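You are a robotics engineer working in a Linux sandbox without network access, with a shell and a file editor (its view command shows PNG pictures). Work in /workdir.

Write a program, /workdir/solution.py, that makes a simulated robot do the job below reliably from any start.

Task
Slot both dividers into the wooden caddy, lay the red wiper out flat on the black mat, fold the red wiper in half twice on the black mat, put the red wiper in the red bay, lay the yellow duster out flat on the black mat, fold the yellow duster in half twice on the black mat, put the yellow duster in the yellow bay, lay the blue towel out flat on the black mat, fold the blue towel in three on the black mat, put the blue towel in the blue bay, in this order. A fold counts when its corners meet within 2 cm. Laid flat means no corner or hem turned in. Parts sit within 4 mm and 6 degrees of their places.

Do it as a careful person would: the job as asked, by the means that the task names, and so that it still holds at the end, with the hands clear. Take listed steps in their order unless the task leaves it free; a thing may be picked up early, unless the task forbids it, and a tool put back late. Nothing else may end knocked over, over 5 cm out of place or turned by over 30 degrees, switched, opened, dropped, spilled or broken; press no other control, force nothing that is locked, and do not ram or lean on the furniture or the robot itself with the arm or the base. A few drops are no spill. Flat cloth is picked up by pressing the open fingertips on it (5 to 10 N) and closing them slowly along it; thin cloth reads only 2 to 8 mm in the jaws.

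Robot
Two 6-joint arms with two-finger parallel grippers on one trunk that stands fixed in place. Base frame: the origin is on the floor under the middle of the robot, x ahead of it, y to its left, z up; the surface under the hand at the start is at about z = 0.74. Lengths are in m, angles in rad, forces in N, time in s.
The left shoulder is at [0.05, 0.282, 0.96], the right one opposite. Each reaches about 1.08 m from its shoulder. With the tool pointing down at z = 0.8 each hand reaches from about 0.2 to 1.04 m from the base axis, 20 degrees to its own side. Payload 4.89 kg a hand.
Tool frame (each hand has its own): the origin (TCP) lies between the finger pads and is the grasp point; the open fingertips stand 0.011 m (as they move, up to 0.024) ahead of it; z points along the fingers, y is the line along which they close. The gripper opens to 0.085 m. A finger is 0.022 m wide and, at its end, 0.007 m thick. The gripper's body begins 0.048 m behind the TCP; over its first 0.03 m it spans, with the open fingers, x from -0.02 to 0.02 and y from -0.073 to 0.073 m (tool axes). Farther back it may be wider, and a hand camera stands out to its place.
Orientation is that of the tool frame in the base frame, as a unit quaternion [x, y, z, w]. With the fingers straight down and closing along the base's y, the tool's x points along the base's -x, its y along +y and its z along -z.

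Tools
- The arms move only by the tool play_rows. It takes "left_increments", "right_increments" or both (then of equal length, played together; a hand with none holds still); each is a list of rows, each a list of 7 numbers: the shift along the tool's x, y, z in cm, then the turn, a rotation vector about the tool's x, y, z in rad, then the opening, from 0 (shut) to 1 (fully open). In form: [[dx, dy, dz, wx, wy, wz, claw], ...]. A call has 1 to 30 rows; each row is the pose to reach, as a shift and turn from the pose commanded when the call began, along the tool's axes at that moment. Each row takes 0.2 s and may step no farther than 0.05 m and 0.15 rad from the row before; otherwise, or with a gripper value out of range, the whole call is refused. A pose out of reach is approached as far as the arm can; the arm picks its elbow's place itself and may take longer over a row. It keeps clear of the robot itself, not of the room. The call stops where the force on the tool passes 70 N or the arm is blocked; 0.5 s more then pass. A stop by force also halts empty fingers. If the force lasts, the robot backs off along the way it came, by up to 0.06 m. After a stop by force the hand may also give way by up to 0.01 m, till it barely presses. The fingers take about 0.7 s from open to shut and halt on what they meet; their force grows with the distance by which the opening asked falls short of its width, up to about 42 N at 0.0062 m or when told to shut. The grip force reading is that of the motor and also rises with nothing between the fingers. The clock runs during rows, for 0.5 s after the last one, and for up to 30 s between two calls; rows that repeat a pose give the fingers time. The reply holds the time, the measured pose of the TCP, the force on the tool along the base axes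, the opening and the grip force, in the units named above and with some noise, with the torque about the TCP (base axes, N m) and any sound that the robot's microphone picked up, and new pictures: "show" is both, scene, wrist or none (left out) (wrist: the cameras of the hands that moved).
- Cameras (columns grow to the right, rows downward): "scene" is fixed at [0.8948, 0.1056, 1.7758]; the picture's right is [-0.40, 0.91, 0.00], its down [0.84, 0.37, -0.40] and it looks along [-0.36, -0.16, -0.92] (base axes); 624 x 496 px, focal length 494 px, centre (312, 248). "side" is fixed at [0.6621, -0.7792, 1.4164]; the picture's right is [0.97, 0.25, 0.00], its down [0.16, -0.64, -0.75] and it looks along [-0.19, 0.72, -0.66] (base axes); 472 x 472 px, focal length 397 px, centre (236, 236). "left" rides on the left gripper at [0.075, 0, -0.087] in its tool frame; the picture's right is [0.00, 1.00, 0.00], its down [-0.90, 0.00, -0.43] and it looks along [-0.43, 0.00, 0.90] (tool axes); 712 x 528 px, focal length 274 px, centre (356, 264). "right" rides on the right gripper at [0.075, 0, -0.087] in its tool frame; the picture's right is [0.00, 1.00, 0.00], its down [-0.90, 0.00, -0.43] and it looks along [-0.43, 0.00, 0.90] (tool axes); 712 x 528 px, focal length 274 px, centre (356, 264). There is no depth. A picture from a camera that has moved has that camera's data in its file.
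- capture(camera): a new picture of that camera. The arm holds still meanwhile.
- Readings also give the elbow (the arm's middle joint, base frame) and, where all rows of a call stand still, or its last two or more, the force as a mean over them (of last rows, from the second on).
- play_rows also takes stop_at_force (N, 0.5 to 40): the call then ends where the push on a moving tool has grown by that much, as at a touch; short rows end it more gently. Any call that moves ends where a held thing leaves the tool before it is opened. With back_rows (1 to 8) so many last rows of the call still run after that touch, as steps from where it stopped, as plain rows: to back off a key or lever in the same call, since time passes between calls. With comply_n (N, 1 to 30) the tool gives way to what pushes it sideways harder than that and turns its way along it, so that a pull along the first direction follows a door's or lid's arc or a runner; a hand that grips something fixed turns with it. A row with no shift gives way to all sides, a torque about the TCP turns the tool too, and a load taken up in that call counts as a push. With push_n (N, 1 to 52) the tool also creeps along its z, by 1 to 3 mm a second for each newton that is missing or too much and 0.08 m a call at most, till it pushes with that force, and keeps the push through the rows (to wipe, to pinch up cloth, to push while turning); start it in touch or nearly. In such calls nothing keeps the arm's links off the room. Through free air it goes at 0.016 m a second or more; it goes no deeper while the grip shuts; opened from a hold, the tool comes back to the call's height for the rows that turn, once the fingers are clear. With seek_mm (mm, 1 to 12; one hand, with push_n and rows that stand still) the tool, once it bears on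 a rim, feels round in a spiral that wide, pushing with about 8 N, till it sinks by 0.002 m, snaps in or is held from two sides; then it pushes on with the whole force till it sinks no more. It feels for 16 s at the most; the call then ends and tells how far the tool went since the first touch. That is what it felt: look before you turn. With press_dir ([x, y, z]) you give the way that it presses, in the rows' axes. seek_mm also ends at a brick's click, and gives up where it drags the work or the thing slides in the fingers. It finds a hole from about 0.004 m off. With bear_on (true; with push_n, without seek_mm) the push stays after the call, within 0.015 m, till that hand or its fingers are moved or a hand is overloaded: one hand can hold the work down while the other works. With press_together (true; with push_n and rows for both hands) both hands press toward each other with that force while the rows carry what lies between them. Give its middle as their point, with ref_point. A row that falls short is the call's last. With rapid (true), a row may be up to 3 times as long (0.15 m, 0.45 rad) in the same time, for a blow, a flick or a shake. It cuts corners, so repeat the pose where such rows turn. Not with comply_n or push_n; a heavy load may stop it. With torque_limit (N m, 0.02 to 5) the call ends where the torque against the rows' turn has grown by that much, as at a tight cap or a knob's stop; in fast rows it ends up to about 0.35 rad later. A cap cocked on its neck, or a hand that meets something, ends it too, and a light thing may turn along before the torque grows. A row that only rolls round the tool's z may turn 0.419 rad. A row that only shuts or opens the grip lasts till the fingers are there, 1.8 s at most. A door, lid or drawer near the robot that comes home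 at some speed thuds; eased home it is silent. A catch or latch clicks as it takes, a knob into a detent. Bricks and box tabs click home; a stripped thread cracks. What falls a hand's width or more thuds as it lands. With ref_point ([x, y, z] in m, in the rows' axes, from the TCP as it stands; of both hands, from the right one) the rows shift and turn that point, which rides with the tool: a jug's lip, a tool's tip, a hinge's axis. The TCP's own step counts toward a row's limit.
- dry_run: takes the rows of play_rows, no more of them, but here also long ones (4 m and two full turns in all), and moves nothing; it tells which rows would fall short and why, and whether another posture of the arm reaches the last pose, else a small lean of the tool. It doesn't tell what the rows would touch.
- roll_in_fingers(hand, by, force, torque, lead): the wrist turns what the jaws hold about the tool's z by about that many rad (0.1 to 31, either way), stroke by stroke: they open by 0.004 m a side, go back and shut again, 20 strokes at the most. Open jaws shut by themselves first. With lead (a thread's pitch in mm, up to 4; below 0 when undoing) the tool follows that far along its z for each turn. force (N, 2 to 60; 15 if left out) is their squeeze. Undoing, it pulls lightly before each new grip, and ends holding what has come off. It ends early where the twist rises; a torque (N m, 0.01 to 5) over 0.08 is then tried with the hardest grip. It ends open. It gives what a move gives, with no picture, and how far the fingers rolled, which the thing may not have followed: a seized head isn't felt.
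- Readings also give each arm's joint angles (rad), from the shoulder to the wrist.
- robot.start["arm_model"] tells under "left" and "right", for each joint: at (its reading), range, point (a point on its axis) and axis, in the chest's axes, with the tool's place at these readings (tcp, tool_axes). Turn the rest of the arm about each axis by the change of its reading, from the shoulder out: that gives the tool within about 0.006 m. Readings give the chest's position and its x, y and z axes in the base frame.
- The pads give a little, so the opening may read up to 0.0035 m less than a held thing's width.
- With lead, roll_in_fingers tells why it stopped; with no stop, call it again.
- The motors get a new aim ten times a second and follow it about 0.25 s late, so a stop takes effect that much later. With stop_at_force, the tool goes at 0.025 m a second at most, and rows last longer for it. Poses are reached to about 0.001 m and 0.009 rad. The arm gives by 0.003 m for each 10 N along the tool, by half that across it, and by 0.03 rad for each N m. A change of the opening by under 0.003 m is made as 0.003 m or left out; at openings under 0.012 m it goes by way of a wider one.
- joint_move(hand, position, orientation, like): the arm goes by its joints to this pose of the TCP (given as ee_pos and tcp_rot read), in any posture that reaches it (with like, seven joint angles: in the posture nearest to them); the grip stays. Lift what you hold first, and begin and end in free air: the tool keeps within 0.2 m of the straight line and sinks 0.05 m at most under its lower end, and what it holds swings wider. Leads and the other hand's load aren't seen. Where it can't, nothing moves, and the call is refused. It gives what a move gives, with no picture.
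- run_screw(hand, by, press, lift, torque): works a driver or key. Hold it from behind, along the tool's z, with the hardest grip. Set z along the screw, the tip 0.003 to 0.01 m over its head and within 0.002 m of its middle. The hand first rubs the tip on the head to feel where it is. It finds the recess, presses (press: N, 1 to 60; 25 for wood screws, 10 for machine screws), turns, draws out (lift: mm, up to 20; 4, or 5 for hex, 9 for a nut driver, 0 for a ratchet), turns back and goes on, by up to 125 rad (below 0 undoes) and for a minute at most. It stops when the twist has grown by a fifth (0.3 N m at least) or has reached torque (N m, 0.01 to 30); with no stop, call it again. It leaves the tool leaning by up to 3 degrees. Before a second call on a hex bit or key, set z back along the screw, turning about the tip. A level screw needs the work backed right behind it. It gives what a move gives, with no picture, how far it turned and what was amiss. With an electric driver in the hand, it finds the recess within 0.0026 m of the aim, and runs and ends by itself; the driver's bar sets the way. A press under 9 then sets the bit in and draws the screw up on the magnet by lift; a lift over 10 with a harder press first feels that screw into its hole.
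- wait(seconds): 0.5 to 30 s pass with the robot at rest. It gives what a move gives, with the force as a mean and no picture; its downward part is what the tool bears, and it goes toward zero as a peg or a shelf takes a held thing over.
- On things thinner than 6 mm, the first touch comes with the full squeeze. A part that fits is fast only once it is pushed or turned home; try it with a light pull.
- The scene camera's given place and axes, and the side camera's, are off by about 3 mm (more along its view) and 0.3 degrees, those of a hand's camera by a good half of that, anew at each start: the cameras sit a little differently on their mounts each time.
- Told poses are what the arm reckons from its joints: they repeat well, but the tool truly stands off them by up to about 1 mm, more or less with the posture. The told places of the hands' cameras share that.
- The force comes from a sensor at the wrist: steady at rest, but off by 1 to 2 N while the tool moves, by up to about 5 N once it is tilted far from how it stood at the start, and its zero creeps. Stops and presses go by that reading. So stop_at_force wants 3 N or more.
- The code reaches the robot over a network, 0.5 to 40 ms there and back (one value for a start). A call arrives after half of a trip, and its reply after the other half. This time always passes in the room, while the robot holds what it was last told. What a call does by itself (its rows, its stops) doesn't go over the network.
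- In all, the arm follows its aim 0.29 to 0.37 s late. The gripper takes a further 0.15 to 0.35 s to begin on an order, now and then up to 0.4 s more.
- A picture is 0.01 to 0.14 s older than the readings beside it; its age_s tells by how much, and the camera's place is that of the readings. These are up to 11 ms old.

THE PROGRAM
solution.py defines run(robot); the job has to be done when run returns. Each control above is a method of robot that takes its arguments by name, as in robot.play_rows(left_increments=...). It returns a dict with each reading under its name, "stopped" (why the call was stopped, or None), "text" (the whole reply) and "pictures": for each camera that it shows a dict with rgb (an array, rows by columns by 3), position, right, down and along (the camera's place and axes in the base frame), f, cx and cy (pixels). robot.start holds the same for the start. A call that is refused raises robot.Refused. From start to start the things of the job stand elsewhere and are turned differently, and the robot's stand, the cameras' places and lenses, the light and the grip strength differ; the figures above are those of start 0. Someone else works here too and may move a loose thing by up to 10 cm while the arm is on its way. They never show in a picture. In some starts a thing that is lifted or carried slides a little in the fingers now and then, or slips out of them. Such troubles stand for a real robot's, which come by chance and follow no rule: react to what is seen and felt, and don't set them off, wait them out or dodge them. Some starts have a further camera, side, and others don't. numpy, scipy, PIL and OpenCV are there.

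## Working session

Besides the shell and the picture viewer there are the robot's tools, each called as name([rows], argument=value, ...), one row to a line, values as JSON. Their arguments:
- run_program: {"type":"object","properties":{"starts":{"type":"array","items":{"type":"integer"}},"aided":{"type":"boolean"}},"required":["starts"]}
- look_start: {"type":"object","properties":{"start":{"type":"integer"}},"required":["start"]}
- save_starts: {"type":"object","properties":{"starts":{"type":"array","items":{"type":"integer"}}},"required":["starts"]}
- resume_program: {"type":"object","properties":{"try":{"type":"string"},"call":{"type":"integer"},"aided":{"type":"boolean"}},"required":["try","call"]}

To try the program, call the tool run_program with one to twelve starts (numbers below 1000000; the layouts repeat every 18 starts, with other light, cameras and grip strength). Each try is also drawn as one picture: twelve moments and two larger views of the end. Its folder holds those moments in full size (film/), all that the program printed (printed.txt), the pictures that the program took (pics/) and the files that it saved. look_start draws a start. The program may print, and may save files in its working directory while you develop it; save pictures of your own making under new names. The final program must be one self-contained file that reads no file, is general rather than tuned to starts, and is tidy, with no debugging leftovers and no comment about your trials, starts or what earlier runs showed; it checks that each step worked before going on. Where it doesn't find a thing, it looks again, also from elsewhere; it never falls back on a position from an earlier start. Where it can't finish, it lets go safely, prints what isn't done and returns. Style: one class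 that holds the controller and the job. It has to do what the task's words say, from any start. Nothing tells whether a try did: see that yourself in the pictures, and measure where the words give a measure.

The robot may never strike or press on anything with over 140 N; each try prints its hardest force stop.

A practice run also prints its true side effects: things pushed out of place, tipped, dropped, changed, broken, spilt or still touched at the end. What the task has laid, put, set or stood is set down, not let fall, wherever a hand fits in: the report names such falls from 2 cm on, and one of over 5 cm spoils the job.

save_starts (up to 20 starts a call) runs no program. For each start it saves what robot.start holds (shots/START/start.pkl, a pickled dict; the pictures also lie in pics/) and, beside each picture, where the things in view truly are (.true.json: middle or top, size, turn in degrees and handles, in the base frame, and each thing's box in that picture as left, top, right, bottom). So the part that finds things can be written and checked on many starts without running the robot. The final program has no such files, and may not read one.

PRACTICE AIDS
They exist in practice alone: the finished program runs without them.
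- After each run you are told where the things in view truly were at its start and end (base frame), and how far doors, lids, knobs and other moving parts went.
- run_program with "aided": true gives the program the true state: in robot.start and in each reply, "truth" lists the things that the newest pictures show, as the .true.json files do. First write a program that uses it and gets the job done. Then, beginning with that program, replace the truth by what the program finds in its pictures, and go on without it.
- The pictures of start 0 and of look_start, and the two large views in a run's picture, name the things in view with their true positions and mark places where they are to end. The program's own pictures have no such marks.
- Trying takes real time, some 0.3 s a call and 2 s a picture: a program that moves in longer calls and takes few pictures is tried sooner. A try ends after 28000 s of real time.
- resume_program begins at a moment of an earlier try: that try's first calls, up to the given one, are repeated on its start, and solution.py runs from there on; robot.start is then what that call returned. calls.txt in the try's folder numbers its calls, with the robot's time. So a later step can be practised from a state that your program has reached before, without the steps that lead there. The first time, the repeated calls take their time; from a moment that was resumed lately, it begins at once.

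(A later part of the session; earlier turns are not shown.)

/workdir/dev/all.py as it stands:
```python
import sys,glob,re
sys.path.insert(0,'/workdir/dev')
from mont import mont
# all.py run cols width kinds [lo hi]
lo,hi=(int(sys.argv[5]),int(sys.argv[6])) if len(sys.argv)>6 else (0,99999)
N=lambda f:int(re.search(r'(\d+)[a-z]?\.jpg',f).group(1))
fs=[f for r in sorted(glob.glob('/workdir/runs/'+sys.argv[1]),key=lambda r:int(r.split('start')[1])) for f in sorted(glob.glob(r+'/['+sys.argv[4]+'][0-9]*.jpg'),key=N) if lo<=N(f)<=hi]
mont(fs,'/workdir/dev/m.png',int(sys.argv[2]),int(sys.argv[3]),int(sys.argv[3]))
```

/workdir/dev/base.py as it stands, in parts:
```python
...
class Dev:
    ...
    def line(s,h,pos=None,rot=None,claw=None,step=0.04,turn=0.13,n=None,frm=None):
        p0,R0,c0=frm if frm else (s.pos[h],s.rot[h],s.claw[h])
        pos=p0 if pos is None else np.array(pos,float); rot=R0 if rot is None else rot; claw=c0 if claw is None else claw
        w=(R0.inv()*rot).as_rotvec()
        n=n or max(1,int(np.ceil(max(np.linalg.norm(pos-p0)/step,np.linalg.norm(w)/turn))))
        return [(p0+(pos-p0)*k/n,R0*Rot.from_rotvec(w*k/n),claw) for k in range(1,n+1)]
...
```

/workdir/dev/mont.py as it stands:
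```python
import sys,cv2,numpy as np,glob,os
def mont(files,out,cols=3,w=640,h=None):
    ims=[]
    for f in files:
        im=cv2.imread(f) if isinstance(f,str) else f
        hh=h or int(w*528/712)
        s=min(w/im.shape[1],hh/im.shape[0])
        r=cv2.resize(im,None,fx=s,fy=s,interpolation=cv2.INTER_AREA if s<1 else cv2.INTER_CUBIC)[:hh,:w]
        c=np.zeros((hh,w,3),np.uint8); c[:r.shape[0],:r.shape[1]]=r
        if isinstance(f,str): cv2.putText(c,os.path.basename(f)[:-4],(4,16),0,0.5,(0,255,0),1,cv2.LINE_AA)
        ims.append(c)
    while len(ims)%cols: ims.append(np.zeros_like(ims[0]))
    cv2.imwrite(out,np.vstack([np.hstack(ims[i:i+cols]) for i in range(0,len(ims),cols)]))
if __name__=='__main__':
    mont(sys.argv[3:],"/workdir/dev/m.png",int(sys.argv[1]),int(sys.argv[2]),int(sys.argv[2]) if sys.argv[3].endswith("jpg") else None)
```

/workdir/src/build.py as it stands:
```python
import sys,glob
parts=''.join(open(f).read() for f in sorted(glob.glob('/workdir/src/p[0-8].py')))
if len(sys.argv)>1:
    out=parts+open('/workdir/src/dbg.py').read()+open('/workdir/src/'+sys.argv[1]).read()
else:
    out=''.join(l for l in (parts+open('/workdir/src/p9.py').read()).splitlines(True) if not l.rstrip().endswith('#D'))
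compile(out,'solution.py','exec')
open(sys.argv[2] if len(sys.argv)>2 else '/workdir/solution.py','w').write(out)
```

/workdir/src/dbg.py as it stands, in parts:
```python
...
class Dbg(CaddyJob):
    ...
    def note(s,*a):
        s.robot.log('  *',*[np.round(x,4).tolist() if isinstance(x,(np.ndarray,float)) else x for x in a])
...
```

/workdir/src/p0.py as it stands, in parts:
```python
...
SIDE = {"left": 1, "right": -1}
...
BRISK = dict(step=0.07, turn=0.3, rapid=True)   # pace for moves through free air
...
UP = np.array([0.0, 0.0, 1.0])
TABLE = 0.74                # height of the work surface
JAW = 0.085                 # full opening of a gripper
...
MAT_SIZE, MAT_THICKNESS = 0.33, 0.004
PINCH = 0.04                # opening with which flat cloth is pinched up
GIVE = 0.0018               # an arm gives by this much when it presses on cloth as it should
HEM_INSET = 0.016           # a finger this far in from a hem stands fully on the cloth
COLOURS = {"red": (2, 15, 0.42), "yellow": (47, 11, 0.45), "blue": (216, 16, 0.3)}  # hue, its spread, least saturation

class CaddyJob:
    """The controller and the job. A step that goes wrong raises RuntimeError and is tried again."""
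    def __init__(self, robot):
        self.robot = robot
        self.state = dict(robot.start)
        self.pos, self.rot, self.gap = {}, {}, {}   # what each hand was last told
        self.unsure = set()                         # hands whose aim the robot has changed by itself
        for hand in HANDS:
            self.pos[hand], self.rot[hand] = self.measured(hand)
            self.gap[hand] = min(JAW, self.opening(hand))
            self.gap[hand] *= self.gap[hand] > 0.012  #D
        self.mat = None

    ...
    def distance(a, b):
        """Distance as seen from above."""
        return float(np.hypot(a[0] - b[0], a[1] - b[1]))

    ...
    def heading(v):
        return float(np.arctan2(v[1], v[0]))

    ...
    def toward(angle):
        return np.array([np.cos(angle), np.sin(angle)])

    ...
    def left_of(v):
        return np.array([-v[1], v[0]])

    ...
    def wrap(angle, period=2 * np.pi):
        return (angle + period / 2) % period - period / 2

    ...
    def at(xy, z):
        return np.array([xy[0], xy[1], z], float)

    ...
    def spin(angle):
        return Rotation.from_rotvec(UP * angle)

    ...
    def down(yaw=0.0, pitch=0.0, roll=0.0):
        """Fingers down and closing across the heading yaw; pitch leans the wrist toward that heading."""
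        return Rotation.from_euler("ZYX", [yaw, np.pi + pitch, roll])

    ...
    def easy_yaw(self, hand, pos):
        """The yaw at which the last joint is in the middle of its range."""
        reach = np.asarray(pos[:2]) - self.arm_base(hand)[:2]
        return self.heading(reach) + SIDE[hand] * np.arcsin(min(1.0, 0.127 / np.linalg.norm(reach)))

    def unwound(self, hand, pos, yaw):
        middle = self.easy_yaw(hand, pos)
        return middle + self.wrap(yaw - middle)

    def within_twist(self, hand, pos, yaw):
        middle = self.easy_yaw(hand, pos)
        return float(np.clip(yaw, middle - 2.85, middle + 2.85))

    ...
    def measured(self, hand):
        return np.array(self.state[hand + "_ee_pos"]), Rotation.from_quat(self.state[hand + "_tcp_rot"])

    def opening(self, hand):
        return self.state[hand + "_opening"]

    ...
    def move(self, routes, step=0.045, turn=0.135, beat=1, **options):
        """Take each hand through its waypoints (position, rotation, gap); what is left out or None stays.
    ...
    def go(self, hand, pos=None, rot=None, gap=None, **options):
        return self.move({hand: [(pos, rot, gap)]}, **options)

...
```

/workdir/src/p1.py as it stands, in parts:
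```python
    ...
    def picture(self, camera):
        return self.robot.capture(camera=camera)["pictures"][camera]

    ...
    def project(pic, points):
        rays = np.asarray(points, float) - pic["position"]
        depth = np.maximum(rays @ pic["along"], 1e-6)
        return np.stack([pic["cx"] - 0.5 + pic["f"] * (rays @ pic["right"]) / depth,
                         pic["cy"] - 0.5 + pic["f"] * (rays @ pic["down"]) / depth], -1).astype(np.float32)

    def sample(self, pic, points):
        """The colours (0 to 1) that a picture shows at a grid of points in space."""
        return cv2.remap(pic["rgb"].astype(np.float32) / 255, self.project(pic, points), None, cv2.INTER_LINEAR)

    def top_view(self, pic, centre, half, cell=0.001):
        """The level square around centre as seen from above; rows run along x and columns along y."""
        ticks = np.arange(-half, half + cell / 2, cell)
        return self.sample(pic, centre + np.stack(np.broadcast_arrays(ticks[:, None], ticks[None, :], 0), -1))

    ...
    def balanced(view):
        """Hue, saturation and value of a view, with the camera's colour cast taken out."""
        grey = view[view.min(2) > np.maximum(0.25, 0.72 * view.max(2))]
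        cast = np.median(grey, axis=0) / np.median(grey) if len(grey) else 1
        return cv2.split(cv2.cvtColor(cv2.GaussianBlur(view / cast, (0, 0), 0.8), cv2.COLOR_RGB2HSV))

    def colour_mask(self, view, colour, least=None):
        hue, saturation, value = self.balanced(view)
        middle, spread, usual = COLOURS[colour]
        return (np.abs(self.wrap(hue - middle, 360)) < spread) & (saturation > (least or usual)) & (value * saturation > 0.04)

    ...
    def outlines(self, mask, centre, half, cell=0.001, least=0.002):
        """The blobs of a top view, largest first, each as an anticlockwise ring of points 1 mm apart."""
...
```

```bash
cd /workdir && grep 'left_ee_pos' runs/028_start7/log.txt | cut -c1-2000; cut -c1-150 runs/028_start7/log.txt | grep -v capture | sed 's/ \[0\.[0-9]*,-\?0\.[0-9]*,/ [/g' | sed -n 4,34p; grep -v '^#' runs/028_start7/log.txt | tail -5 | cut -c1-200; python3 dev/all.py '028*' 4 450 hf
```

```text
  * ['stopped', 'text', 'clock', 'left_ee_pos', 'left_tcp_rot', 'left_wrist_force', 'left_torque', 'left_opening', 'left_gripper_force', 'left_joint angles', 'left_elbow', 'right_ee_pos', 'right_tcp_rot', 'right_wrist_force', 'right_torque', 'right_opening', 'right_gripper_force', 'right_joint angles', 'right_elbow', "left joints allow a turn about the tool's z of", "right joints allow a turn about the tool's z of", 'chest position', 'chest axes', 'truth', 'pictures'] clock: 69.0/left_ee_pos: [0.4465, 0.0949, 0.769]/left_tcp_rot: [0.903, 0.43, -0.001, -0.001]/left_wrist_force: [0.0, -0.3, 3.1]/left_torque: [0.06, -0.01, 0.02]/left_opening: 0.0136/left_gripper_force: 0.1/left_joint angles: [0.431, 0.44, 0.0, 2.145, 2.581, 1.569, -1.822]/left_elbow: [0.2218, 0.338, 1.3439]/right_ee_pos: [0.2698, -0.1228, 0.7697]/right_tcp_rot: [-0.427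, 0.904, 0.0, 0.001]/right_wrist_force: [0.7, 0.4, 1.2]/right_torque: [-0.01, 0.05, -0.02]/right_opening: 0.0144/right_gripper_force: 0.1/right_joint angles: [0.579, 0.216, 0.0, 2.541, 2.761, 1.571, -0.305]/right_elbow: [0.1331, -0.3639, 1.375]/left joints allow a turn about the tool's z of: [1.222, -4.887]/right joints allow a turn about the tool's z of: [3.316, -2.618]/chest position: [-0.0002, 0.0, 0.96]/chest axes: [[1.0, 0.0, 0.0002], [0.0, 1.0, 0.0], [-0.0002, 0.0, 1.0]]
  * RES [0.3635, 0.3417]
  * ['stopped', 'text', 'clock', 'left_ee_pos', 'left_tcp_rot', 'left_wrist_force', 'left_torque', 'left_opening', 'left_gripper_force', 'left_joint a
#5 69.0  | L [0.769] F[0.0,-0.3,3.1] o13.6 | R [0.7697] F[0.7,0.4,1.2] o14.4
#6 70.3  | L [0.7688] F[-1.4,-1.6,11.1] o13.6 | R [0.7694] F[-1.7,-1.1,0.5] o14.4
#7 71.2  | L [0.7689] F[-0.1,0.0,3.0] o13.6 | R [0.7695] F[1.2,0.8,1.4] o14.4
#8 72.4  | L [0.8394] F[-0.7,-0.1,-0.1] o13.6 | R [0.8404] F[-0.2,-0.1,0.4] o14.4
#9 74.9 {'rapid': True} | L [0.91] F[-0.3,-0.2,-1.1] o85.2 | R [1.014] F[-0.4,0.2,0.0] o85.2
  * RES diag 251,253,361 h6 [[-253, -20], [-278, 230], [-26, 252]] 6
  * RES [0.3598, 0.3507]
#11 80.7  | L [0.7688] F[-0.3,0.9,9.3] o14.0 | R [0.7689] F[-2.4,-1.8,19.7] o14.0
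#12 81.8  | L [0.7691] F[-0.4,-0.8,2.8] o14.0 | R [0.7689] F[-9.2,-6.2,49.1] o14.0
#13 82.7  | L [0.769] F[-2.6,0.6,13.0] o14.0 | R [0.7694] F[-1.0,-0.5,0.0] o14.0
#14 84.0  | L [0.84] F[-0.1,-0.2,-0.3] o14.0 | R [0.8399] F[0.2,-0.2,0.0] o14.0
#15 86.6 {'rapid': True} | L [0.9096] F[0.2,0.1,-1.2] o85.2 | R [1.014] F[0.2,-0.6,-0.2] o85.2
  * RES diag 253,254,361 h5 [[-253, -20], [-277, 232], [-24, 253]] 4
#17 91.3  | L [0.7671] F[-0.6,0.1,5.6] o40.4 | R [0.7673] F[0.1,0.7,1.4] o40.0
#18 109.3  | L [0.7855] F[0.2,0.1,-0.2] o2.0 | R [0.786] F[-0.4,0.4,-0.6] o2.0
#19 111.4  | L [0.9234] F[-0.5,-0.1,-0.7] o2.0 | R [0.9244] F[-0.1,0.2,0.0] o2.0
#20 114.8  | L [0.7785] F[0.1,0.0,0.5] o2.0 | R [0.7785] F[-0.2,0.3,-0.2] o2.0
#21 116.1  | L [0.7785] F[0.2,0.3,0.0] o24.0 | R [0.7785] F[0.1,0.4,-0.1] o24.0
#22 117.5  | L [0.8035] F[0.1,-0.2,0.2] o4.0 | R [0.8036] F[0.0,0.2,-0.4] o4.0
#23 119.4  | L [0.7719] F[-0.2,-0.3,0.3] o4.0 | R [0.772] F[0.1,0.4,0.7] o4.0
#24 120.7  | L [0.8407] F[-0.1,-0.1,-0.6] o4.0 | R [0.8408] F[0.4,0.5,-0.1] o4.0
#25 123.0 {'rapid': True} | L [0.9095] F[-0.2,-0.4,-0.9] o85.2 | R [1.0141] F[0.0,0.6,0.1] o85.2
  * RES f1pat o2.0/2.0 8,16,262 h15 [[-6, 5], [-197, 173], [-181, 176]] 17
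#27 129.4  | L [0.7696] F[-0.2,-1.2,5.5] o40.0 | R [0.7693] F[-0.9,1.1,3.0] o40.8
#28 138.8  | L [0.7872] F[0.1,-1.3,-1.1] o3.2 | R [0.7882] F[-0.4,2.1,-1.0] o2.4
#29 140.8  | L [0.9285] F[0.4,-2.8,-0.4] o2.8 | R [0.9303] F[-0.7,3.0,0.0] o2.4
#30 144.2  | L [0.7846] F[1.0,-1.6,0.7] o2.8 | R [0.7853] F[-0.2,1.8,0.4] o2.4
#31 145.5  | L [0.7846] F[0.5,-1.6,0.3] o24.0 | R [0.7852] F[-0.1,1.6,0.3] o24.4
#32 147.6  | L [0.8054] F[0.6,-1.2,0.8] o4.0 | R [0.8062] F[-1.0,0.8,0.2] o4.8
  * RES f1pat o2.0/2.0 8,16,262 h15 [[-6, 5], [-197, 173], [-181, 176]] 17
  * RES f2pat o3.2/2.4 5,11,39 h16 [[0, -5], [-4, 10], [-27, 23]] -27
  * RES replough o2.8/2.8 12,13,31 h15 [[12, -15], [10, 6], [-3, 12]] -18
  * RES repat o2.8/3.6 7,11,26 h15 [[15, -20], [17, 3], [10, 5]] -8
  * RES renone o2.4/8.4 5,22,31 h18 [[24, -20], [24, 10], [19, 10]] -4
```

View /workdir/dev/m.png

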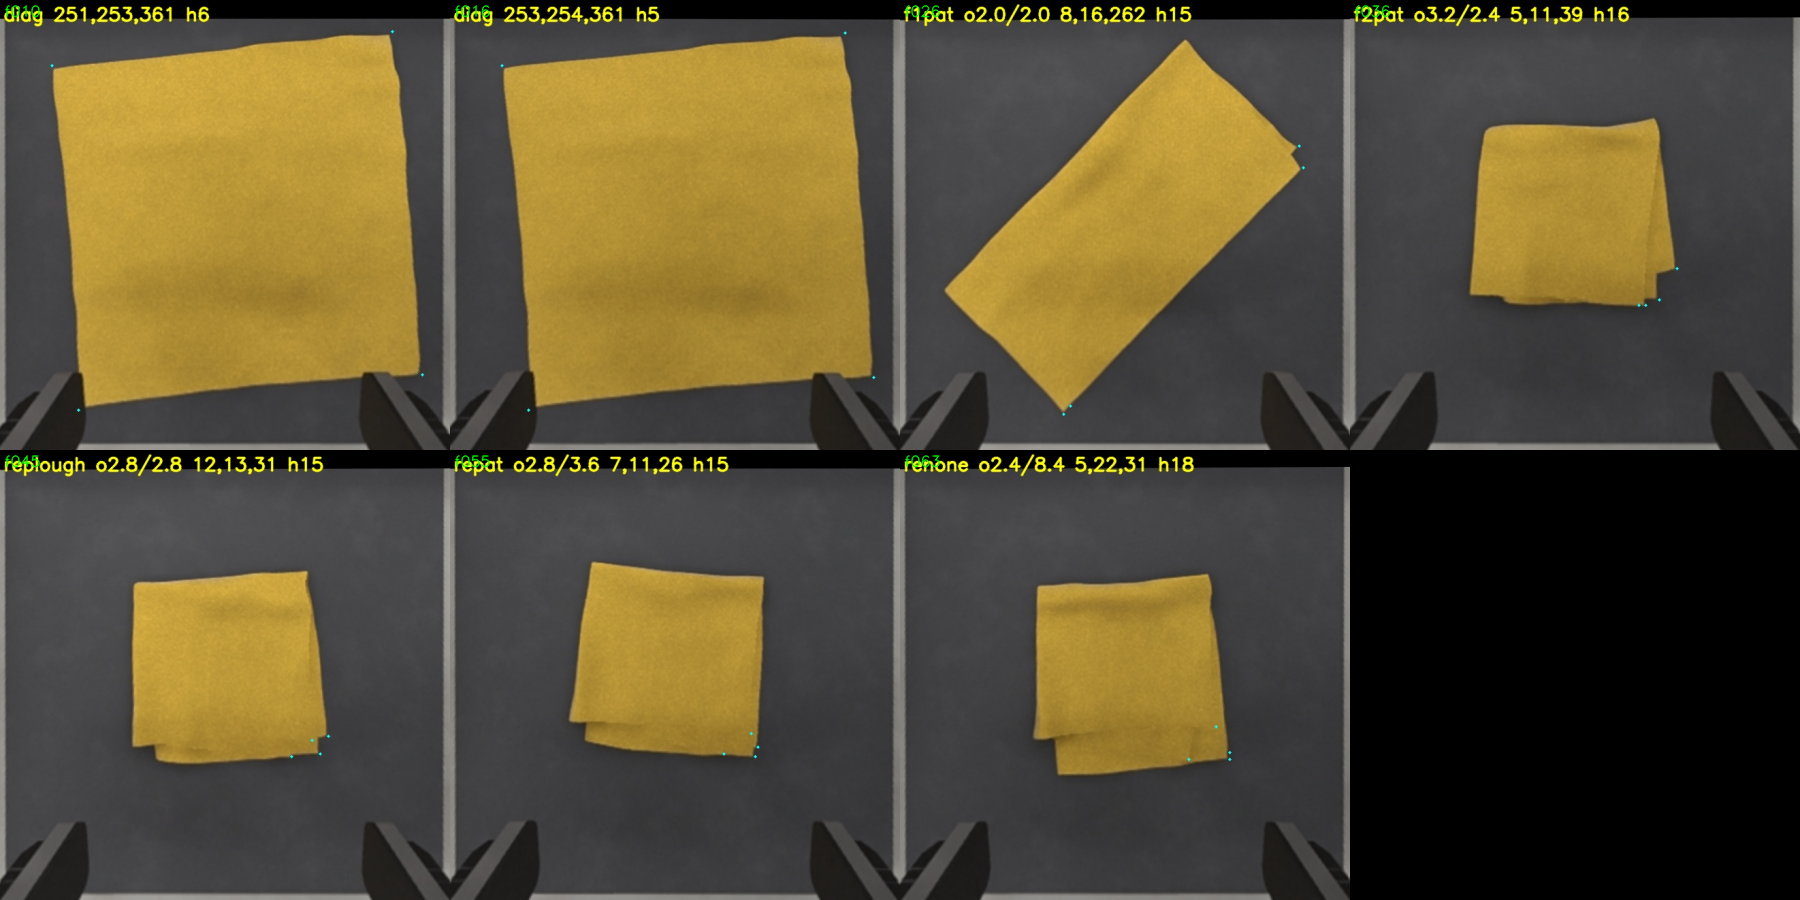

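```bash
cd /workdir
python3 - <<'EOF'
import pickle,cv2,numpy as np
d=pickle.load(open('runs/026_start7/c035_right.pkl','rb')); p=d['pic']; im=cv2.imdecode(p['rgb'],1)[...,::-1]
def pr(P):
    r=np.array(P)-p['position']; return p['cx']-.5+p['f']*(r@p['right'])/(r@p['along']),p['cy']-.5+p['f']*(r@p['down'])/(r@p['along'])
c=np.array([0.417,-0.375,0.77]); print(p['position'])
ims=[cv2.resize(cv2.getRectSubPix(np.ascontiguousarray(im),(70,70),pr(c+o)),None,fx=7.54,fy=7.54,interpolation=cv2.INTER_CUBIC)[:528] for o in ([0,-0.003,0],[0,0.147,0],[0.18,-0.015,0])]
cv2.imwrite('dev/m.png',np.vstack([np.hstack([im,ims[0]]),np.hstack([ims[1],ims[2],np.zeros((528,184,3),np.uint8)])]))
EOF
```

```text
[ 0.4949 -0.3061  1.0071]
```

View /workdir/dev/m.png

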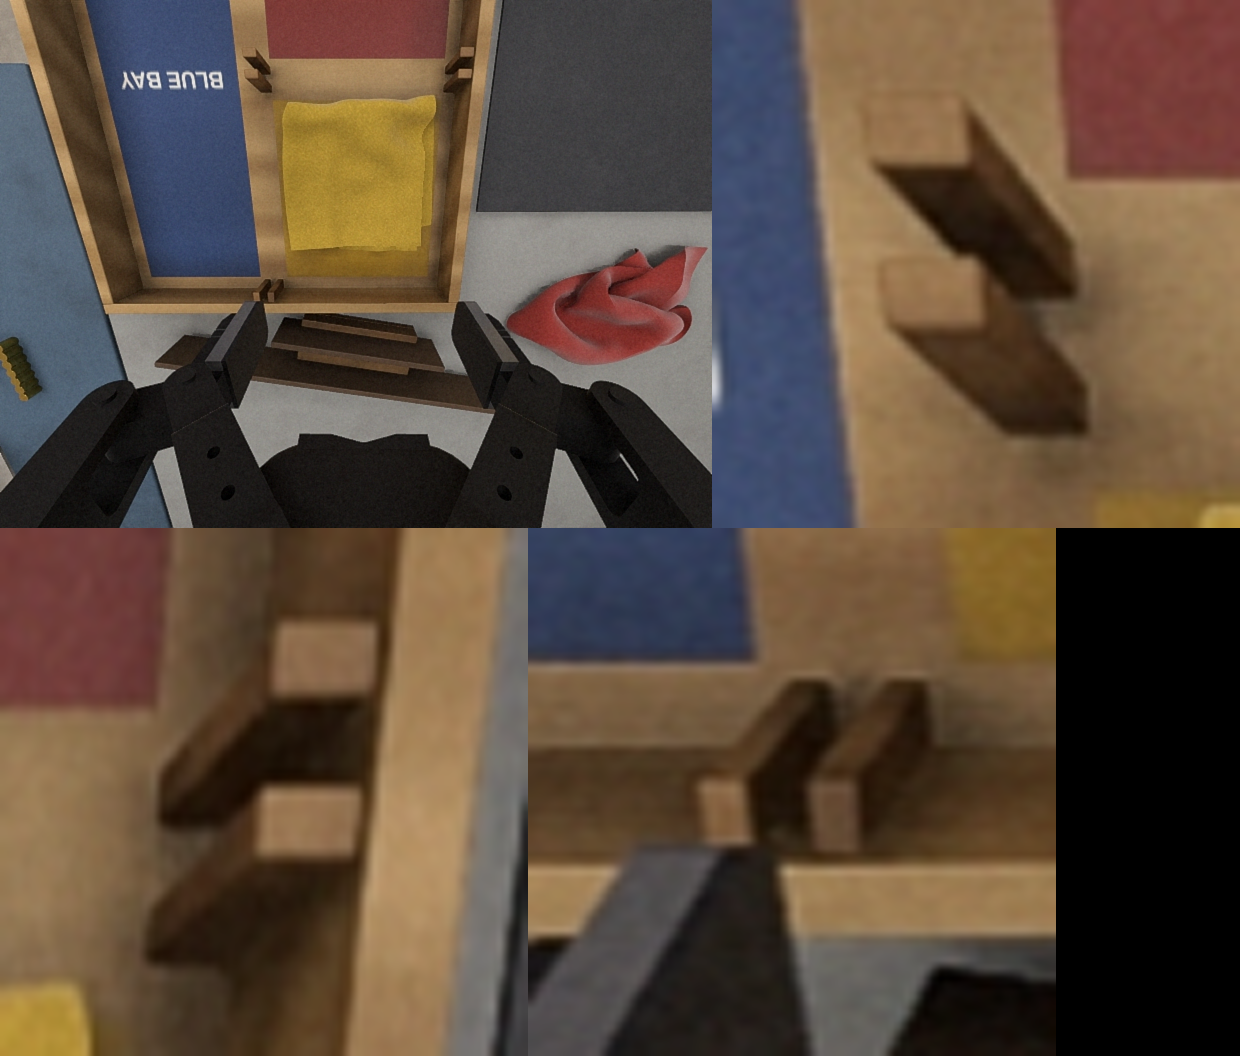

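```bash
cd /workdir && cat > dev/geo.py <<'EOF'
import pickle,json,sys,cv2,numpy as np
sys.path.insert(0,'/workdir'); import solution
J=solution.CaddyJob.__new__(solution.CaddyJob)
def load(k):
    st=pickle.load(open(f'/workdir/shots/{k}/start.pkl','rb')); T={t['name']:t for t in json.load(open(f'/workdir/shots/{k}/pics/000_scene.true.json'))['things']}; return st,T
EOF
python3 - <<'EOF'
import sys; sys.path.insert(0,'/workdir/dev')
from geo import *
d=pickle.load(open('runs/026_start7/c035_right.pkl','rb')); p=d['pic']; p['rgb']=cv2.imdecode(p['rgb'],1); c=np.array([0.417,-0.375,0.77])
def ray(o,u,v):
    u0,v0=J.project(p,c+o); u=u0+(u+.5)/7.54-35; v=v0+(v+.5)/7.54-35
    return p['along']+p['right']*(u+.5-p['cx'])/p['f']+p['down']*(v+.5-p['cy'])/p['f']
def on(r,z): return p['position']+r*(z-p['position'][2])/r[2]
for o,b,t in (([0,-.003,0],(1087-712,433),(985-712,328)),([0,-.003,0],(1008-712,433),(887-712,328)),([0,.147,0],(147,963-528),(257,857-528)),([0,.147,0],(160,826-528),(272,697-528))):
    B=on(ray(o,*b),.746); zs=np.arange(.77,.79,.0005); e=[np.linalg.norm((on(ray(o,*t),z)-B)[:2]) for z in zs]; print(np.round(B-c,4)[:2],zs[np.argmin(e)],min(e))
V={.746:[],.784:[]}
for k in range(18):
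    st,T=load(k); cc=np.array(T['wooden caddy']['centre'])
    for z in V:
        v=J.top_view(st['pictures']['right'],J.at(cc,z),0.22,0.0005); v[v.sum(2)==0]=np.nan; V[z].append(v)
ims=[np.nan_to_num(np.nanmedian(V[z],0)) for z in V]
for col,rows,cols in (('red',slice(280,300),slice(500,520)),('yellow',slice(540,560),slice(500,520)),('blue',slice(540,560),slice(300,320))):
    m=J.colour_mask(ims[0].astype(np.float32),col); a=np.flatnonzero(m[rows].mean(0)>.5); b=np.flatnonzero(m[:,cols].mean(1)>.5); print(col,'y',a[[0,-1]]/2-220,'x',b[[0,-1]]/2-220)
cv2.imwrite('dev/m.png',cv2.resize(np.hstack(ims)[...,::-1]*255,None,fx=.75,fy=.75,interpolation=cv2.INTER_AREA))
EOF
```

```text
[0.0082 0.0003] 0.779499999999999 0.00016934374753933346
[ 0.0082 -0.0084] 0.7804999999999989 0.0005561041831068154
[0.0084 0.1437] 0.779499999999999 0.0001203210358166369
[-0.0047  0.1439] 0.778999999999999 6.80072322476837e-05Traceback (most recent call last):
  File "<stdin>", line 12, in <module>
KeyError: 'wooden caddy'
```

View /workdir/dev/m.png

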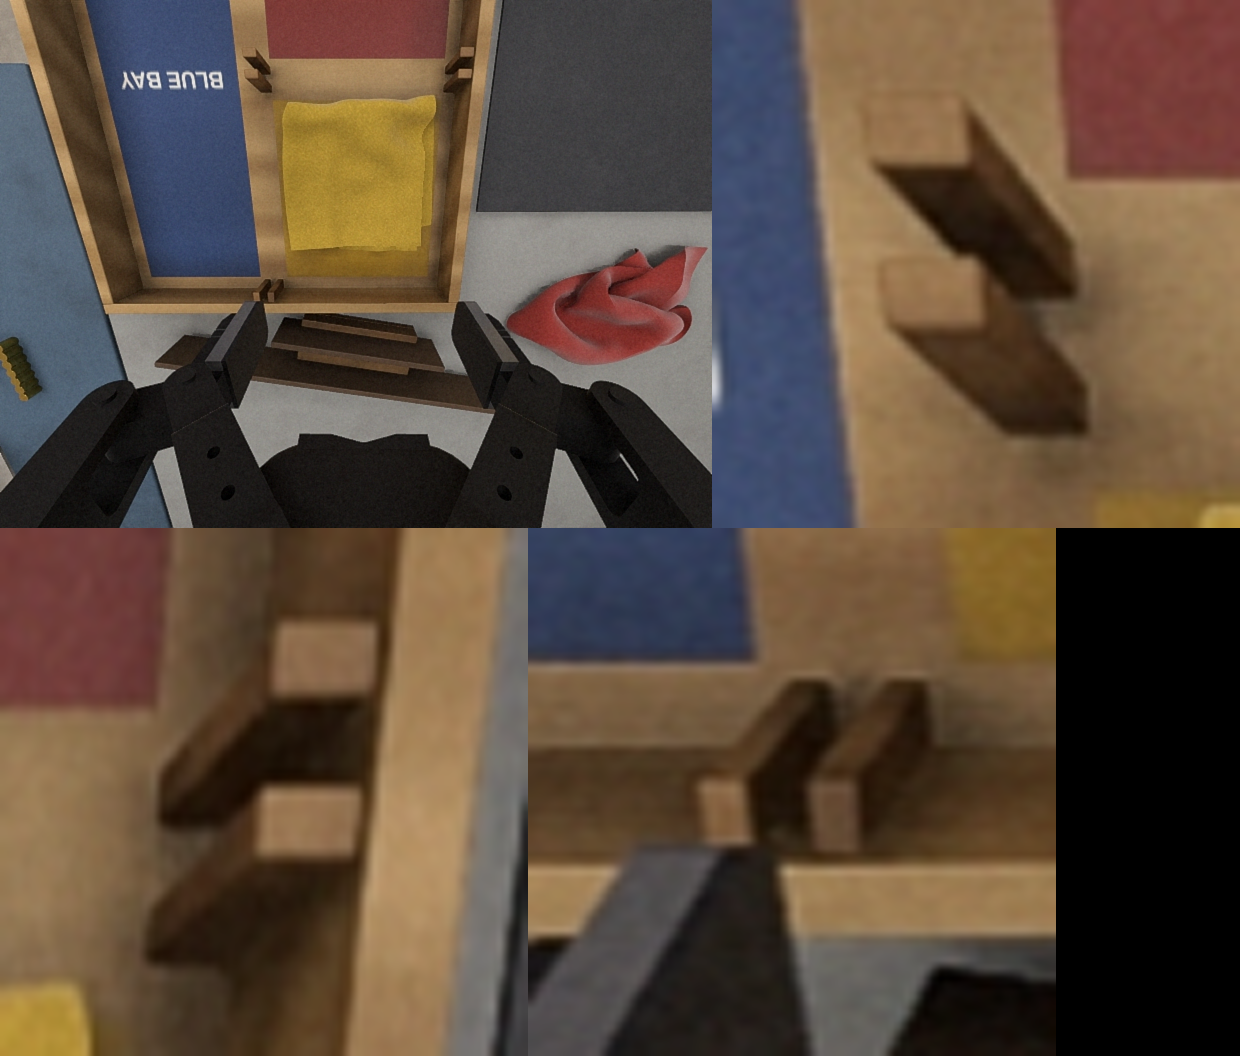

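```bash
cd /workdir && cat > dev/geo.py <<'EOF'
import pickle,json,sys,cv2,glob,warnings,numpy as np
warnings.simplefilter('ignore')
sys.path.insert(0,'/workdir'); import solution
J=solution.CaddyJob.__new__(solution.CaddyJob); J.note=lambda *a:None
def load(k):
    st=pickle.load(open(f'/workdir/shots/{k}/start.pkl','rb')); T={t['name']:t for f in glob.glob(f'/workdir/shots/{k}/pics/*.true.json') for t in json.load(open(f))['things']}; return st,T
def lp(f):
    d=pickle.load(open(f,'rb')); p=d['pic']; p['rgb']=cv2.imdecode(p['rgb'],1); return p,{t['name']:t for t in d['truth'] or []}
EOF
python3 - <<'EOF'
import sys; sys.path.insert(0,'/workdir/dev')
from geo import *
V={.746:[],.784:[]}
for k in range(18):
    st,T=load(k); cc=np.array(T['black mat']['top'])+[.055,-.35,0]
    for z in V:
        v=J.top_view(st['pictures']['right'],J.at(cc,z),0.22,0.0005); v[v.sum(2)==0]=np.nan; V[z].append(v)
ims=[np.nan_to_num(np.nanmedian(V[z],0)) for z in V]
for col,rows,cols in (('red',slice(300,320),slice(500,520)),('yellow',slice(540,560),slice(500,520)),('blue',slice(540,560),slice(300,320))):
    m=J.colour_mask(ims[0].astype(np.float32),col,0.55 if col=='yellow' else None); a=np.flatnonzero(np.diff(m[rows].mean(0)>.5)); b=np.flatnonzero(np.diff(m[:,cols].mean(1)>.5)); print(col,'y',a/2-219.75,'x',b/2-219.75)
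cv2.imwrite('dev/m.png',cv2.resize(np.hstack(ims)[...,::-1]*255,None,fx=.75,fy=.75,interpolation=cv2.INTER_AREA))
g=ims[1].mean(2)
from scipy.signal import find_peaks
for n,pr in (('y',g[500:600].mean(0)),('x',g[:,500:600].mean(1))):
    d=np.abs(np.diff(pr)); print(n,find_peaks(d,height=0.012,distance=6)[0]/2-219.75)
EOF
```

```text
red y [ -2.25 128.75] x [-169.25 -103.25  -84.25  -15.25]
yellow y [ -1.25 140.25] x [ 16.25  87.75 102.25 174.25]
blue y [-201.75 -139.25  -30.75] x [-172.75   -5.75   -1.25  173.25]
y [-179.25 -175.25 -170.75 -151.75 -133.25 -123.25  -26.25  -22.75  152.25
  162.75  169.25]
x [-211.25 -194.75 -186.75 -176.25 -170.25 -164.25  -99.25  -93.25  -88.25
  -83.75  -17.75  -13.25   80.25   88.25  165.75  169.25  186.25  197.25
  212.25  217.25][ WARN:0@6.407] global loadsave.cpp:1063 imwrite_ Unsupported depth image for selected encoder is fallbacked to CV_8U.
```

View /workdir/dev/m.png

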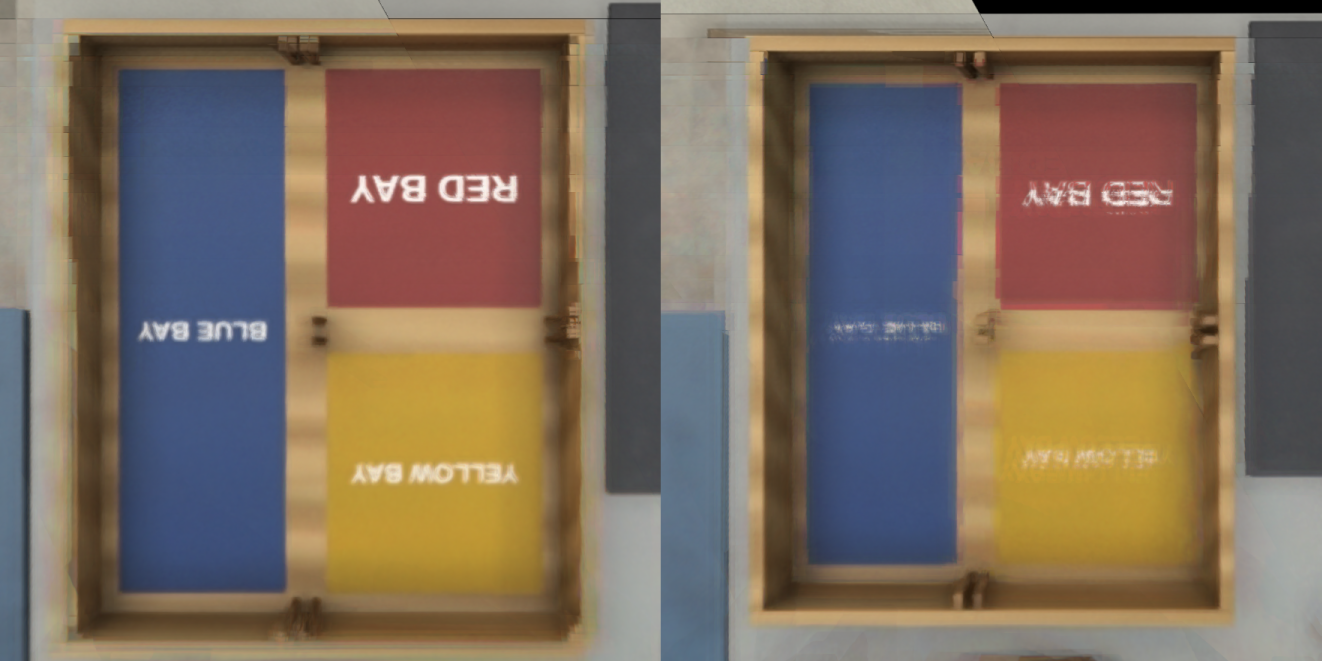

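```bash
cd /workdir && python3 - <<'EOF'
p='src/p0.py'; s=open(p).read()
s=s.replace('GIVE = 0.0018               # an arm gives by this much when it presses on cloth as it should\n','')
a=s.index('COLOURS ='); b=s.index('\n\nclass')
s=s[:a]+'''COLOURS = {"red": (2, 15, 0.42), "yellow": (47, 11, 0.45), "blue": (216, 16, 0.3),
           "brown": (24, 12, 0.16)}             # hue, its spread, least saturation

# The caddy in its own axes, x along its long sides. Boxes are (middle x, middle y, size x, size y).
CADDY = (0, 0, 0.394, 0.324)
PATCHES = {"red": (-0.095, 0.07, 0.158, 0.142), "yellow": (0.095, 0.07, 0.158, 0.142), "blue": (0, -0.085, 0.348, 0.11)}
SLOTS = {"long": (0, -0.016, 0.372, 0.006), "short": (0, 0.0695, 0.006, 0.163)}
FLOOR, POSTS, RIM = TABLE + 0.006, TABLE + 0.04, TABLE + 0.044
DIVIDER_HEIGHT, DIVIDER_TOP = 0.048, TABLE + 0.056      # the top of one that stands in the rest
'''+s[b:]
s=s.replace("self.mat = None","self.mat = self.caddy = None")
open(p,'w').write(s)
EOF
cat > src/p2.py <<'EOF'
    # ------------------------------------------------------------------ finding the mat, the caddy and the dividers
    # Where a thing lies is given as (x, y, yaw).

    def placed(self, pose, local):
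        return pose[:2] + np.asarray(local)[..., :2] @ self.spin(pose[2]).as_matrix()[:2, :2].T

    def local(self, pose, points):
        return (np.asarray(points)[..., :2] - pose[:2]) @ self.spin(pose[2]).as_matrix()[:2, :2]

    @staticmethod
    def box_corners(box):
        return np.array(box[:2]) + np.array([[-1, -1], [1, -1], [1, 1], [-1, 1]]) * box[2:] / 2

    def match_boxes(self, parts, centre, half, cell):
        """The pose at which boxes cover most of their masks, and how much they cover."""
        best = None, -1
        for yaw in np.radians(np.arange(-30, 31, 3)):
            score = 0
            for box, mask in parts:
                cells = self.placed(np.array([0, 0, yaw]), self.box_corners(box))[:, ::-1] / cell + 64
                stencil = cv2.fillConvexPoly(np.zeros((129, 129), np.float32), np.int32(cells * 16), 1, shift=4)
                score += cv2.filter2D(np.float32(mask), -1, stencil / stencil.sum(), borderType=cv2.BORDER_CONSTANT)
            if score.max() > best[1]:
                best = np.r_[centre[:2] - half + cell * np.argwhere(score > score.max() - 0.005).mean(0), yaw], score.max()
        return best

    def fit_boxes(self, pic, pose, boxes, z, reaches):
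        """Refine a pose so that the sides of its boxes lie on the edges in a picture."""
        starts = np.vstack([self.box_corners(box) for box in boxes])
        sides = np.vstack([np.roll(self.box_corners(box), -1, 0) for box in boxes]) - starts
        marks = (starts[:, None] + sides[:, None] * np.linspace(0.08, 0.92, 96)[:, None]).reshape(-1, 2)
        pose, scale, nadir = np.array(pose), 0.0, pic["position"][:2]
        for reach in reaches:
            points = nadir + (1 + scale) * (self.placed(pose, marks) - nadir)
            normals = np.repeat([self.toward(self.heading(side) + pose[2] + np.pi / 2) for side in sides], 96, 0)
            offsets = np.arange(-reach, reach, 0.0001)
            grid = points[:, None] + normals[:, None] * offsets[:, None]
            colours = self.sample(pic, np.dstack([grid, np.full(grid.shape[:2], z)])).reshape(-1, 8, len(offsets), 3)
            slopes = ndimage.gaussian_filter1d(colours.mean(1), 6, axis=1, order=1, mode="nearest")
            misses = offsets[np.linalg.norm(slopes, axis=2).argmax(1)]
            points, normals = points.reshape(-1, 8, 2).mean(1), normals[::8]
            terms = np.c_[normals, np.sum(self.left_of((points - pose[:2]).T).T * normals, 1),
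                          np.sum((points - nadir) * normals, 1)]
            change = np.zeros(4)
            for spread in np.geomspace(reach, 0.0005, 6):
                weights = 1 / (1 + ((misses - terms @ change) / spread) ** 2)
                change = np.linalg.lstsq(terms * weights[:, None], misses * weights, rcond=None)[0]
            pose, scale = pose + change[:3], scale + change[3]
        return pose

    def mat_in(self, pic):
        centre = self.at(pic["position"], TABLE + MAT_THICKNESS)
        _, saturation, value = self.balanced(self.top_view(pic, centre, 0.6, 0.004))
        light = np.percentile(value[(saturation < 0.25) & (value > 0)], 80)
        dark = (saturation < 0.25) & (value < 0.66 * light) & (value > 0)
        box = (0, 0, MAT_SIZE, MAT_SIZE)
        pose, score = self.match_boxes([(box, 4.0 * dark), ((0, 0, 0.37, 0.37), -3.77 * dark)], centre, 0.6, 0.004)
        self.score = score  #D
        return self.fit_boxes(pic, pose, [box], centre[2], (0.012, 0.005)) if score > 0.75 else None

    def caddy_in(self, pic):
        centre = self.at(pic["position"], FLOOR)
        view = self.top_view(pic, centre, 0.6, 0.004)
        pose, score = self.match_boxes([(box, self.colour_mask(view, colour, 0.33) / 3) for colour, box in PATCHES.items()],
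                                       centre, 0.6, 0.004)
        self.score = score  #D
        return self.fit_boxes(pic, pose, PATCHES.values(), FLOOR, (0.009, 0.004, 0.003)) if score > 0.65 else None

    def look_from(self, hand, point, z, yaw=0.0):
        self.move({hand: [self.at(self.pos[hand], max(self.pos[hand][2], TABLE + 0.12)),
                          *[(self.at(point, z), self.down(yaw), JAW)] * 3]}, **BRISK)
        return self.picture(hand)

    def search(self, hand, finder, around, name):
        """Look for a thing from over a place and from round about it, and once more from right over the thing."""
        for shift in ((0, 0), (0.12, 0), (0, 0.12 * SIDE[hand]), (0, -0.12 * SIDE[hand]), (-0.08, 0)):
            pose = finder(self.look_from(hand, around[:2] + np.array(shift), TABLE + 0.33))
            if pose is not None and self.distance(pose, self.pos[hand]) > 0.04:
                pose = finder(self.look_from(hand, pose, TABLE + 0.33))
            if pose is not None:
                return pose
        raise RuntimeError(f"the {name} is not in sight")

    def find_mat(self):
        self.move({"right": [(np.array([0.45, -0.4, TABLE + 0.3]), self.down(), JAW)]}, **BRISK)
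        self.mat = self.at(self.search("left", self.mat_in, np.array([0.45, 0.05]), "black mat"), TABLE + MAT_THICKNESS)

    def find_caddy(self):
        self.move({"left": [self.aside("left")]}, **BRISK)
        self.caddy = self.search("right", self.caddy_in, self.aside("right")[0] if self.caddy is None else self.caddy, "caddy")

    def gauge_caddy(self):
        """Measure where the caddy is from opposite views, in which the errors of the camera's mount cancel."""
        told, seen = [], []
        for along, way in ((-0.09, 1), (0.09, 1), (0.09, -1), (-0.09, -1)):
            pic = self.look_from("right", self.placed(self.caddy, (along, 0)), TABLE + 0.23, self.caddy[2] + way * np.pi / 2)
            pose = self.caddy_in(pic)
            if pose is None or self.distance(pose, self.caddy) > 0.012:
                raise RuntimeError("the caddy has moved")
            self.note('CADDY', pose)  #D
            told.append(pic["position"][:2])
            seen.append(self.local(pose, told[-1]))
        yaw = self.heading([-1, 1, 1, -1] @ np.array(told)) - self.heading([-1, 1, 1, -1] @ np.array(seen))
        self.caddy = np.r_[self.placed(np.r_[np.mean(told, 0), yaw], -np.mean(seen, 0)), yaw]

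    def divider_in(self, pic):
        """The pose and length of the longest brown thing outside the caddy, or None."""
        centre = self.at(pic["position"], DIVIDER_TOP)
        mask = np.uint8(self.colour_mask(self.top_view(pic, centre, 0.36), "brown"))
        shell = self.placed(self.caddy, self.box_corners(np.add(CADDY, (0, 0, 0.012, 0.012)))) - centre[:2]
        shell = np.vstack([shell * (pic["position"][2] - DIVIDER_TOP) / (pic["position"][2] - z) for z in (TABLE, RIM)])
        cv2.fillConvexPoly(mask, cv2.convexHull(np.int32((shell[:, ::-1] + 0.36) * 1000)), 0)
        self.mask = mask  #D
        found = []
        for outline in self.outlines(cv2.morphologyEx(mask, cv2.MORPH_OPEN, np.ones((3, 3))), centre, 0.36, least=0.0007):
            points = outline[::2]
            ends = points[list(divmod(np.linalg.norm(points[:, None] - points, axis=2).argmax(), len(points)))]
            length = self.distance(*ends)
            first, last = (outline[np.linalg.norm(outline - end, axis=1) < 0.012].mean(0) for end in ends)
            pose = np.r_[(first + last) / 2, self.heading(last - first), length]
            if 0.14 < length < 0.4 and np.ptp(self.local(pose, outline)[:, 1]) < 0.09 and self.distance(pose, self.caddy) < 0.45:
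                found.append(pose)
        return max(found, key=lambda pose: pose[3], default=None)

    def gauge_divider(self, length):
        """Where the divider of this length stands, as the mean of two opposite views that agree."""
        pose = self.search("right", self.divider_in, self.placed(self.caddy, (0.28, 0)), "divider")
        yaw, before = self.easy_yaw("right", pose) + self.wrap(pose[2] + np.pi / 2 - self.easy_yaw("right", pose), np.pi), None
        for _ in range(5):
            view = self.within_twist("right", pose, self.unwound("right", pose, yaw))
            pic = self.look_from("right", pose[:2] + 0.075 * self.toward(view), DIVIDER_TOP + 0.13, view)
            pose = self.divider_in(pic)
            if pose is None:
                break
            self.note('DIV', pose)  #D
            if abs(pose[3] - length) < 0.04 * length + 0.004:
                pose = self.fit_boxes(pic, pose[:3], [(0, 0, length, 0.006)], DIVIDER_TOP, (0.003, 0.003, 0.0025))
                self.note('DIV', pose)  #D
                if before is not None and self.distance(pose, before) < 0.008:
                    return np.r_[(pose[:2] + before[:2]) / 2, pose[2]]
                before, yaw = pose, yaw + np.pi
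        raise RuntimeError("the divider is not to be found standing")

    # ------------------------------------------------------------------ slotting a divider in

    def settle(self, pos, rot):
        """Bring the right hand to a pose as closely as its readings allow."""
        self.move({"right": [(pos, rot)] * 2})
        for _ in range(3):
            now, turned = self.measured("right")
            if self.distance(now, pos) < 0.0003 and (rot * turned.inv()).magnitude() < 0.003:
                break
            self.move({"right": [(self.pos["right"] + pos - now, rot * turned.inv() * self.rot["right"])] * 2})

    def along_line(self, point, heading):
        """The right hand's easiest turn in which its fingers close across a line."""
        easy = self.easy_yaw("right", point)
        return self.down(easy + self.wrap(heading - easy, np.pi))

    def take_divider(self, length):
        pose = self.gauge_divider(length)
        grip = self.at(pose, DIVIDER_TOP - 0.003)
        self.go("right", grip + UP * 0.08, self.along_line(pose, pose[2]), 0.026, **BRISK)
        self.settle(grip + UP * 0.035, self.along_line(pose, pose[2]))
        if self.go("right", self.at(self.pos["right"], grip[2]), stop_at_force=4):
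            raise RuntimeError("the fingers met the divider")
        self.move({"right": [(None, None, 0.0)] * 2})
        aside = self.measured("right")[1].inv().apply(grip - self.measured("right")[0])[0]
        self.go("right", self.pos["right"] + UP * 0.058, step=0.015)
        if not 0.002 < self.opening("right") < 0.008:
            raise RuntimeError("the divider is not in the hand")
        return aside

    def lower_into_slot(self, box, aside):
        """Feel the held divider down past the rim and the posts; an end that lands on them is moved over."""
        length, middle = max(box[2:]), self.placed(self.caddy, box[:2])
        rot = self.along_line(middle, self.caddy[2] + np.pi / 2 * (box[3] > box[2]))
        along, across, hold = rot.apply([1, 0, 0]), rot.apply([0, 1, 0]), DIVIDER_HEIGHT - 0.003
        self.go("right", self.at(middle, self.pos["right"][2]), rot)
        shift, misses = -aside, np.zeros(2, int)
        for _ in range(14):
            ends = 0.0013 * ((misses + 1) // 2) * (-1) ** misses
            self.settle(self.at(middle, RIM + hold + 0.004) + along * shift + across * ends.mean(),
                        rot * self.spin((ends[0] - ends[1]) / length))
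            force, torque = self.force("right")[2], np.array(self.state["right_torque"])
            for level in (RIM, POSTS):
                self.move({"right": [self.at(self.pos["right"], level + hold - 0.003)] * 2}, step=0.003, stop_at_force=4)
                bearing = (self.force("right")[2] - force) / 2
                tipping = (self.state["right_torque"] - torque) @ across / length
                loads = np.array([bearing + tipping, bearing - tipping])
                self.note('RES', 'probe', level, loads.round(1))  #D
                if loads.max() > 0.9:
                    break
            else:
                self.go("right", self.at(self.pos["right"], FLOOR + hold - 0.003), step=0.004, stop_at_force=10)
                if self.measured("right")[0][2] < FLOOR + hold + 0.004:
                    return
            if level == RIM:
                shift -= 0.0012 * np.sign(tipping)
            else:
                misses += loads > 0.5 * loads.max()
            self.go("right", self.at(self.pos["right"], RIM + hold + 0.004))
        raise RuntimeError("the divider does not go in")

    def slot_divider(self, name):
        self.lower_into_slot(SLOTS[name], self.take_divider(max(SLOTS[name][2:])))
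        self.move({"right": [(None, None, 0.026), self.pos["right"] + UP * 0.06]})

EOF
python3 src/build.py e25.py; python3 - <<'EOF'
import sys,time; sys.path.insert(0,'/workdir/dev')
from geo import *
from mont import mont
ims=[]
for k in range(18):
    st,T=load(k); m=np.array(T['black mat']['top']); cc=m+[.055,-.35,0]; out=[k]
    E=lambda p,c:None if p is None else np.round(np.r_[p[:2]-c[:2],p[2:]]*1000).astype(int).tolist()
    t=time.time(); out+=['mat',E(J.mat_in(st['pictures']['left']),m),round(float(J.score),2)]
    out+=['cad',E(J.caddy_in(st['pictures']['right']),cc),round(float(J.score),2)]
    J.caddy=np.r_[cc[:2],0]; p=dict(st['pictures']['right']); out+=['div',E(J.divider_in(p),np.array(T['long divider']['centre']))]
    print(*out,round(time.time()-t,1))
    if k in (2,5,6,10,12,16): v=J.top_view(p,J.at(p['position'],.796),.36); v[J.mask>0,1]=1; ims.append(np.uint8(v[250:,:,::-1]*255))
mont(ims,'dev/m.png',3,500,330)
EOF
```

```text
0 mat None 0.68 cad [0, -1, -3] 0.79 div None 0.9
1 mat [0, -4, -3] 0.9 cad [-1, -1, 0] 0.81 div None 0.8
2 mat [1, 3, 8] 0.81 cad [0, 2, -1] 0.9 div None 0.7
3 mat None 0.71 cad [-3, 2, 0] 0.88 div None 0.7
4 mat [-1, -2, 0] 0.9 cad None 0.57 div [-3, 0, 1677, 367] 0.6
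5 mat None 0.5 cad None 0.51 div [-3, 4, 1607, 362] 0.6
6 mat None 0.59 cad [-2, -1, -1] 0.69 div [-5, 1, 1629, 367] 0.6
7 mat None 0.6 cad None 0.46 div [-6, 1, 1393, 363] 0.6
8 mat [6, -2, 1] 0.81 cad None 0.39 div None 0.7
9 mat [1, 1, 0] 0.87 cad [0, 0, 4] 0.9 div None 0.7
10 mat None 0.52 cad [-1, -2, -1] 0.92 div None 0.6
11 mat [-1, 0, 2] 0.95 cad [-1, -1, 2] 0.74 div [-5, -49, 1566, 266] 0.6
12 mat [-1, 2, 4] 0.95 cad [1, -2, -1] 0.9 div [-40, -2, 1574, 320] 0.6
13 mat None 0.61 cad [-3, 0, 2] 0.7 div None 0.6
14 mat None 0.63 cad None 0.58 div [-8, 16, 1770, 329] 0.6
15 mat [0, -2, 1] 0.94 cad None 0.61 div [-1, 0, 1541, 372] 0.6
16 mat None 0.56 cad [1, 1, 2] 0.91 div [-25, 33, 1571, 300] 0.6
17 mat None 0.57 cad [0, -1, 1] 0.7 div None 0.6
```

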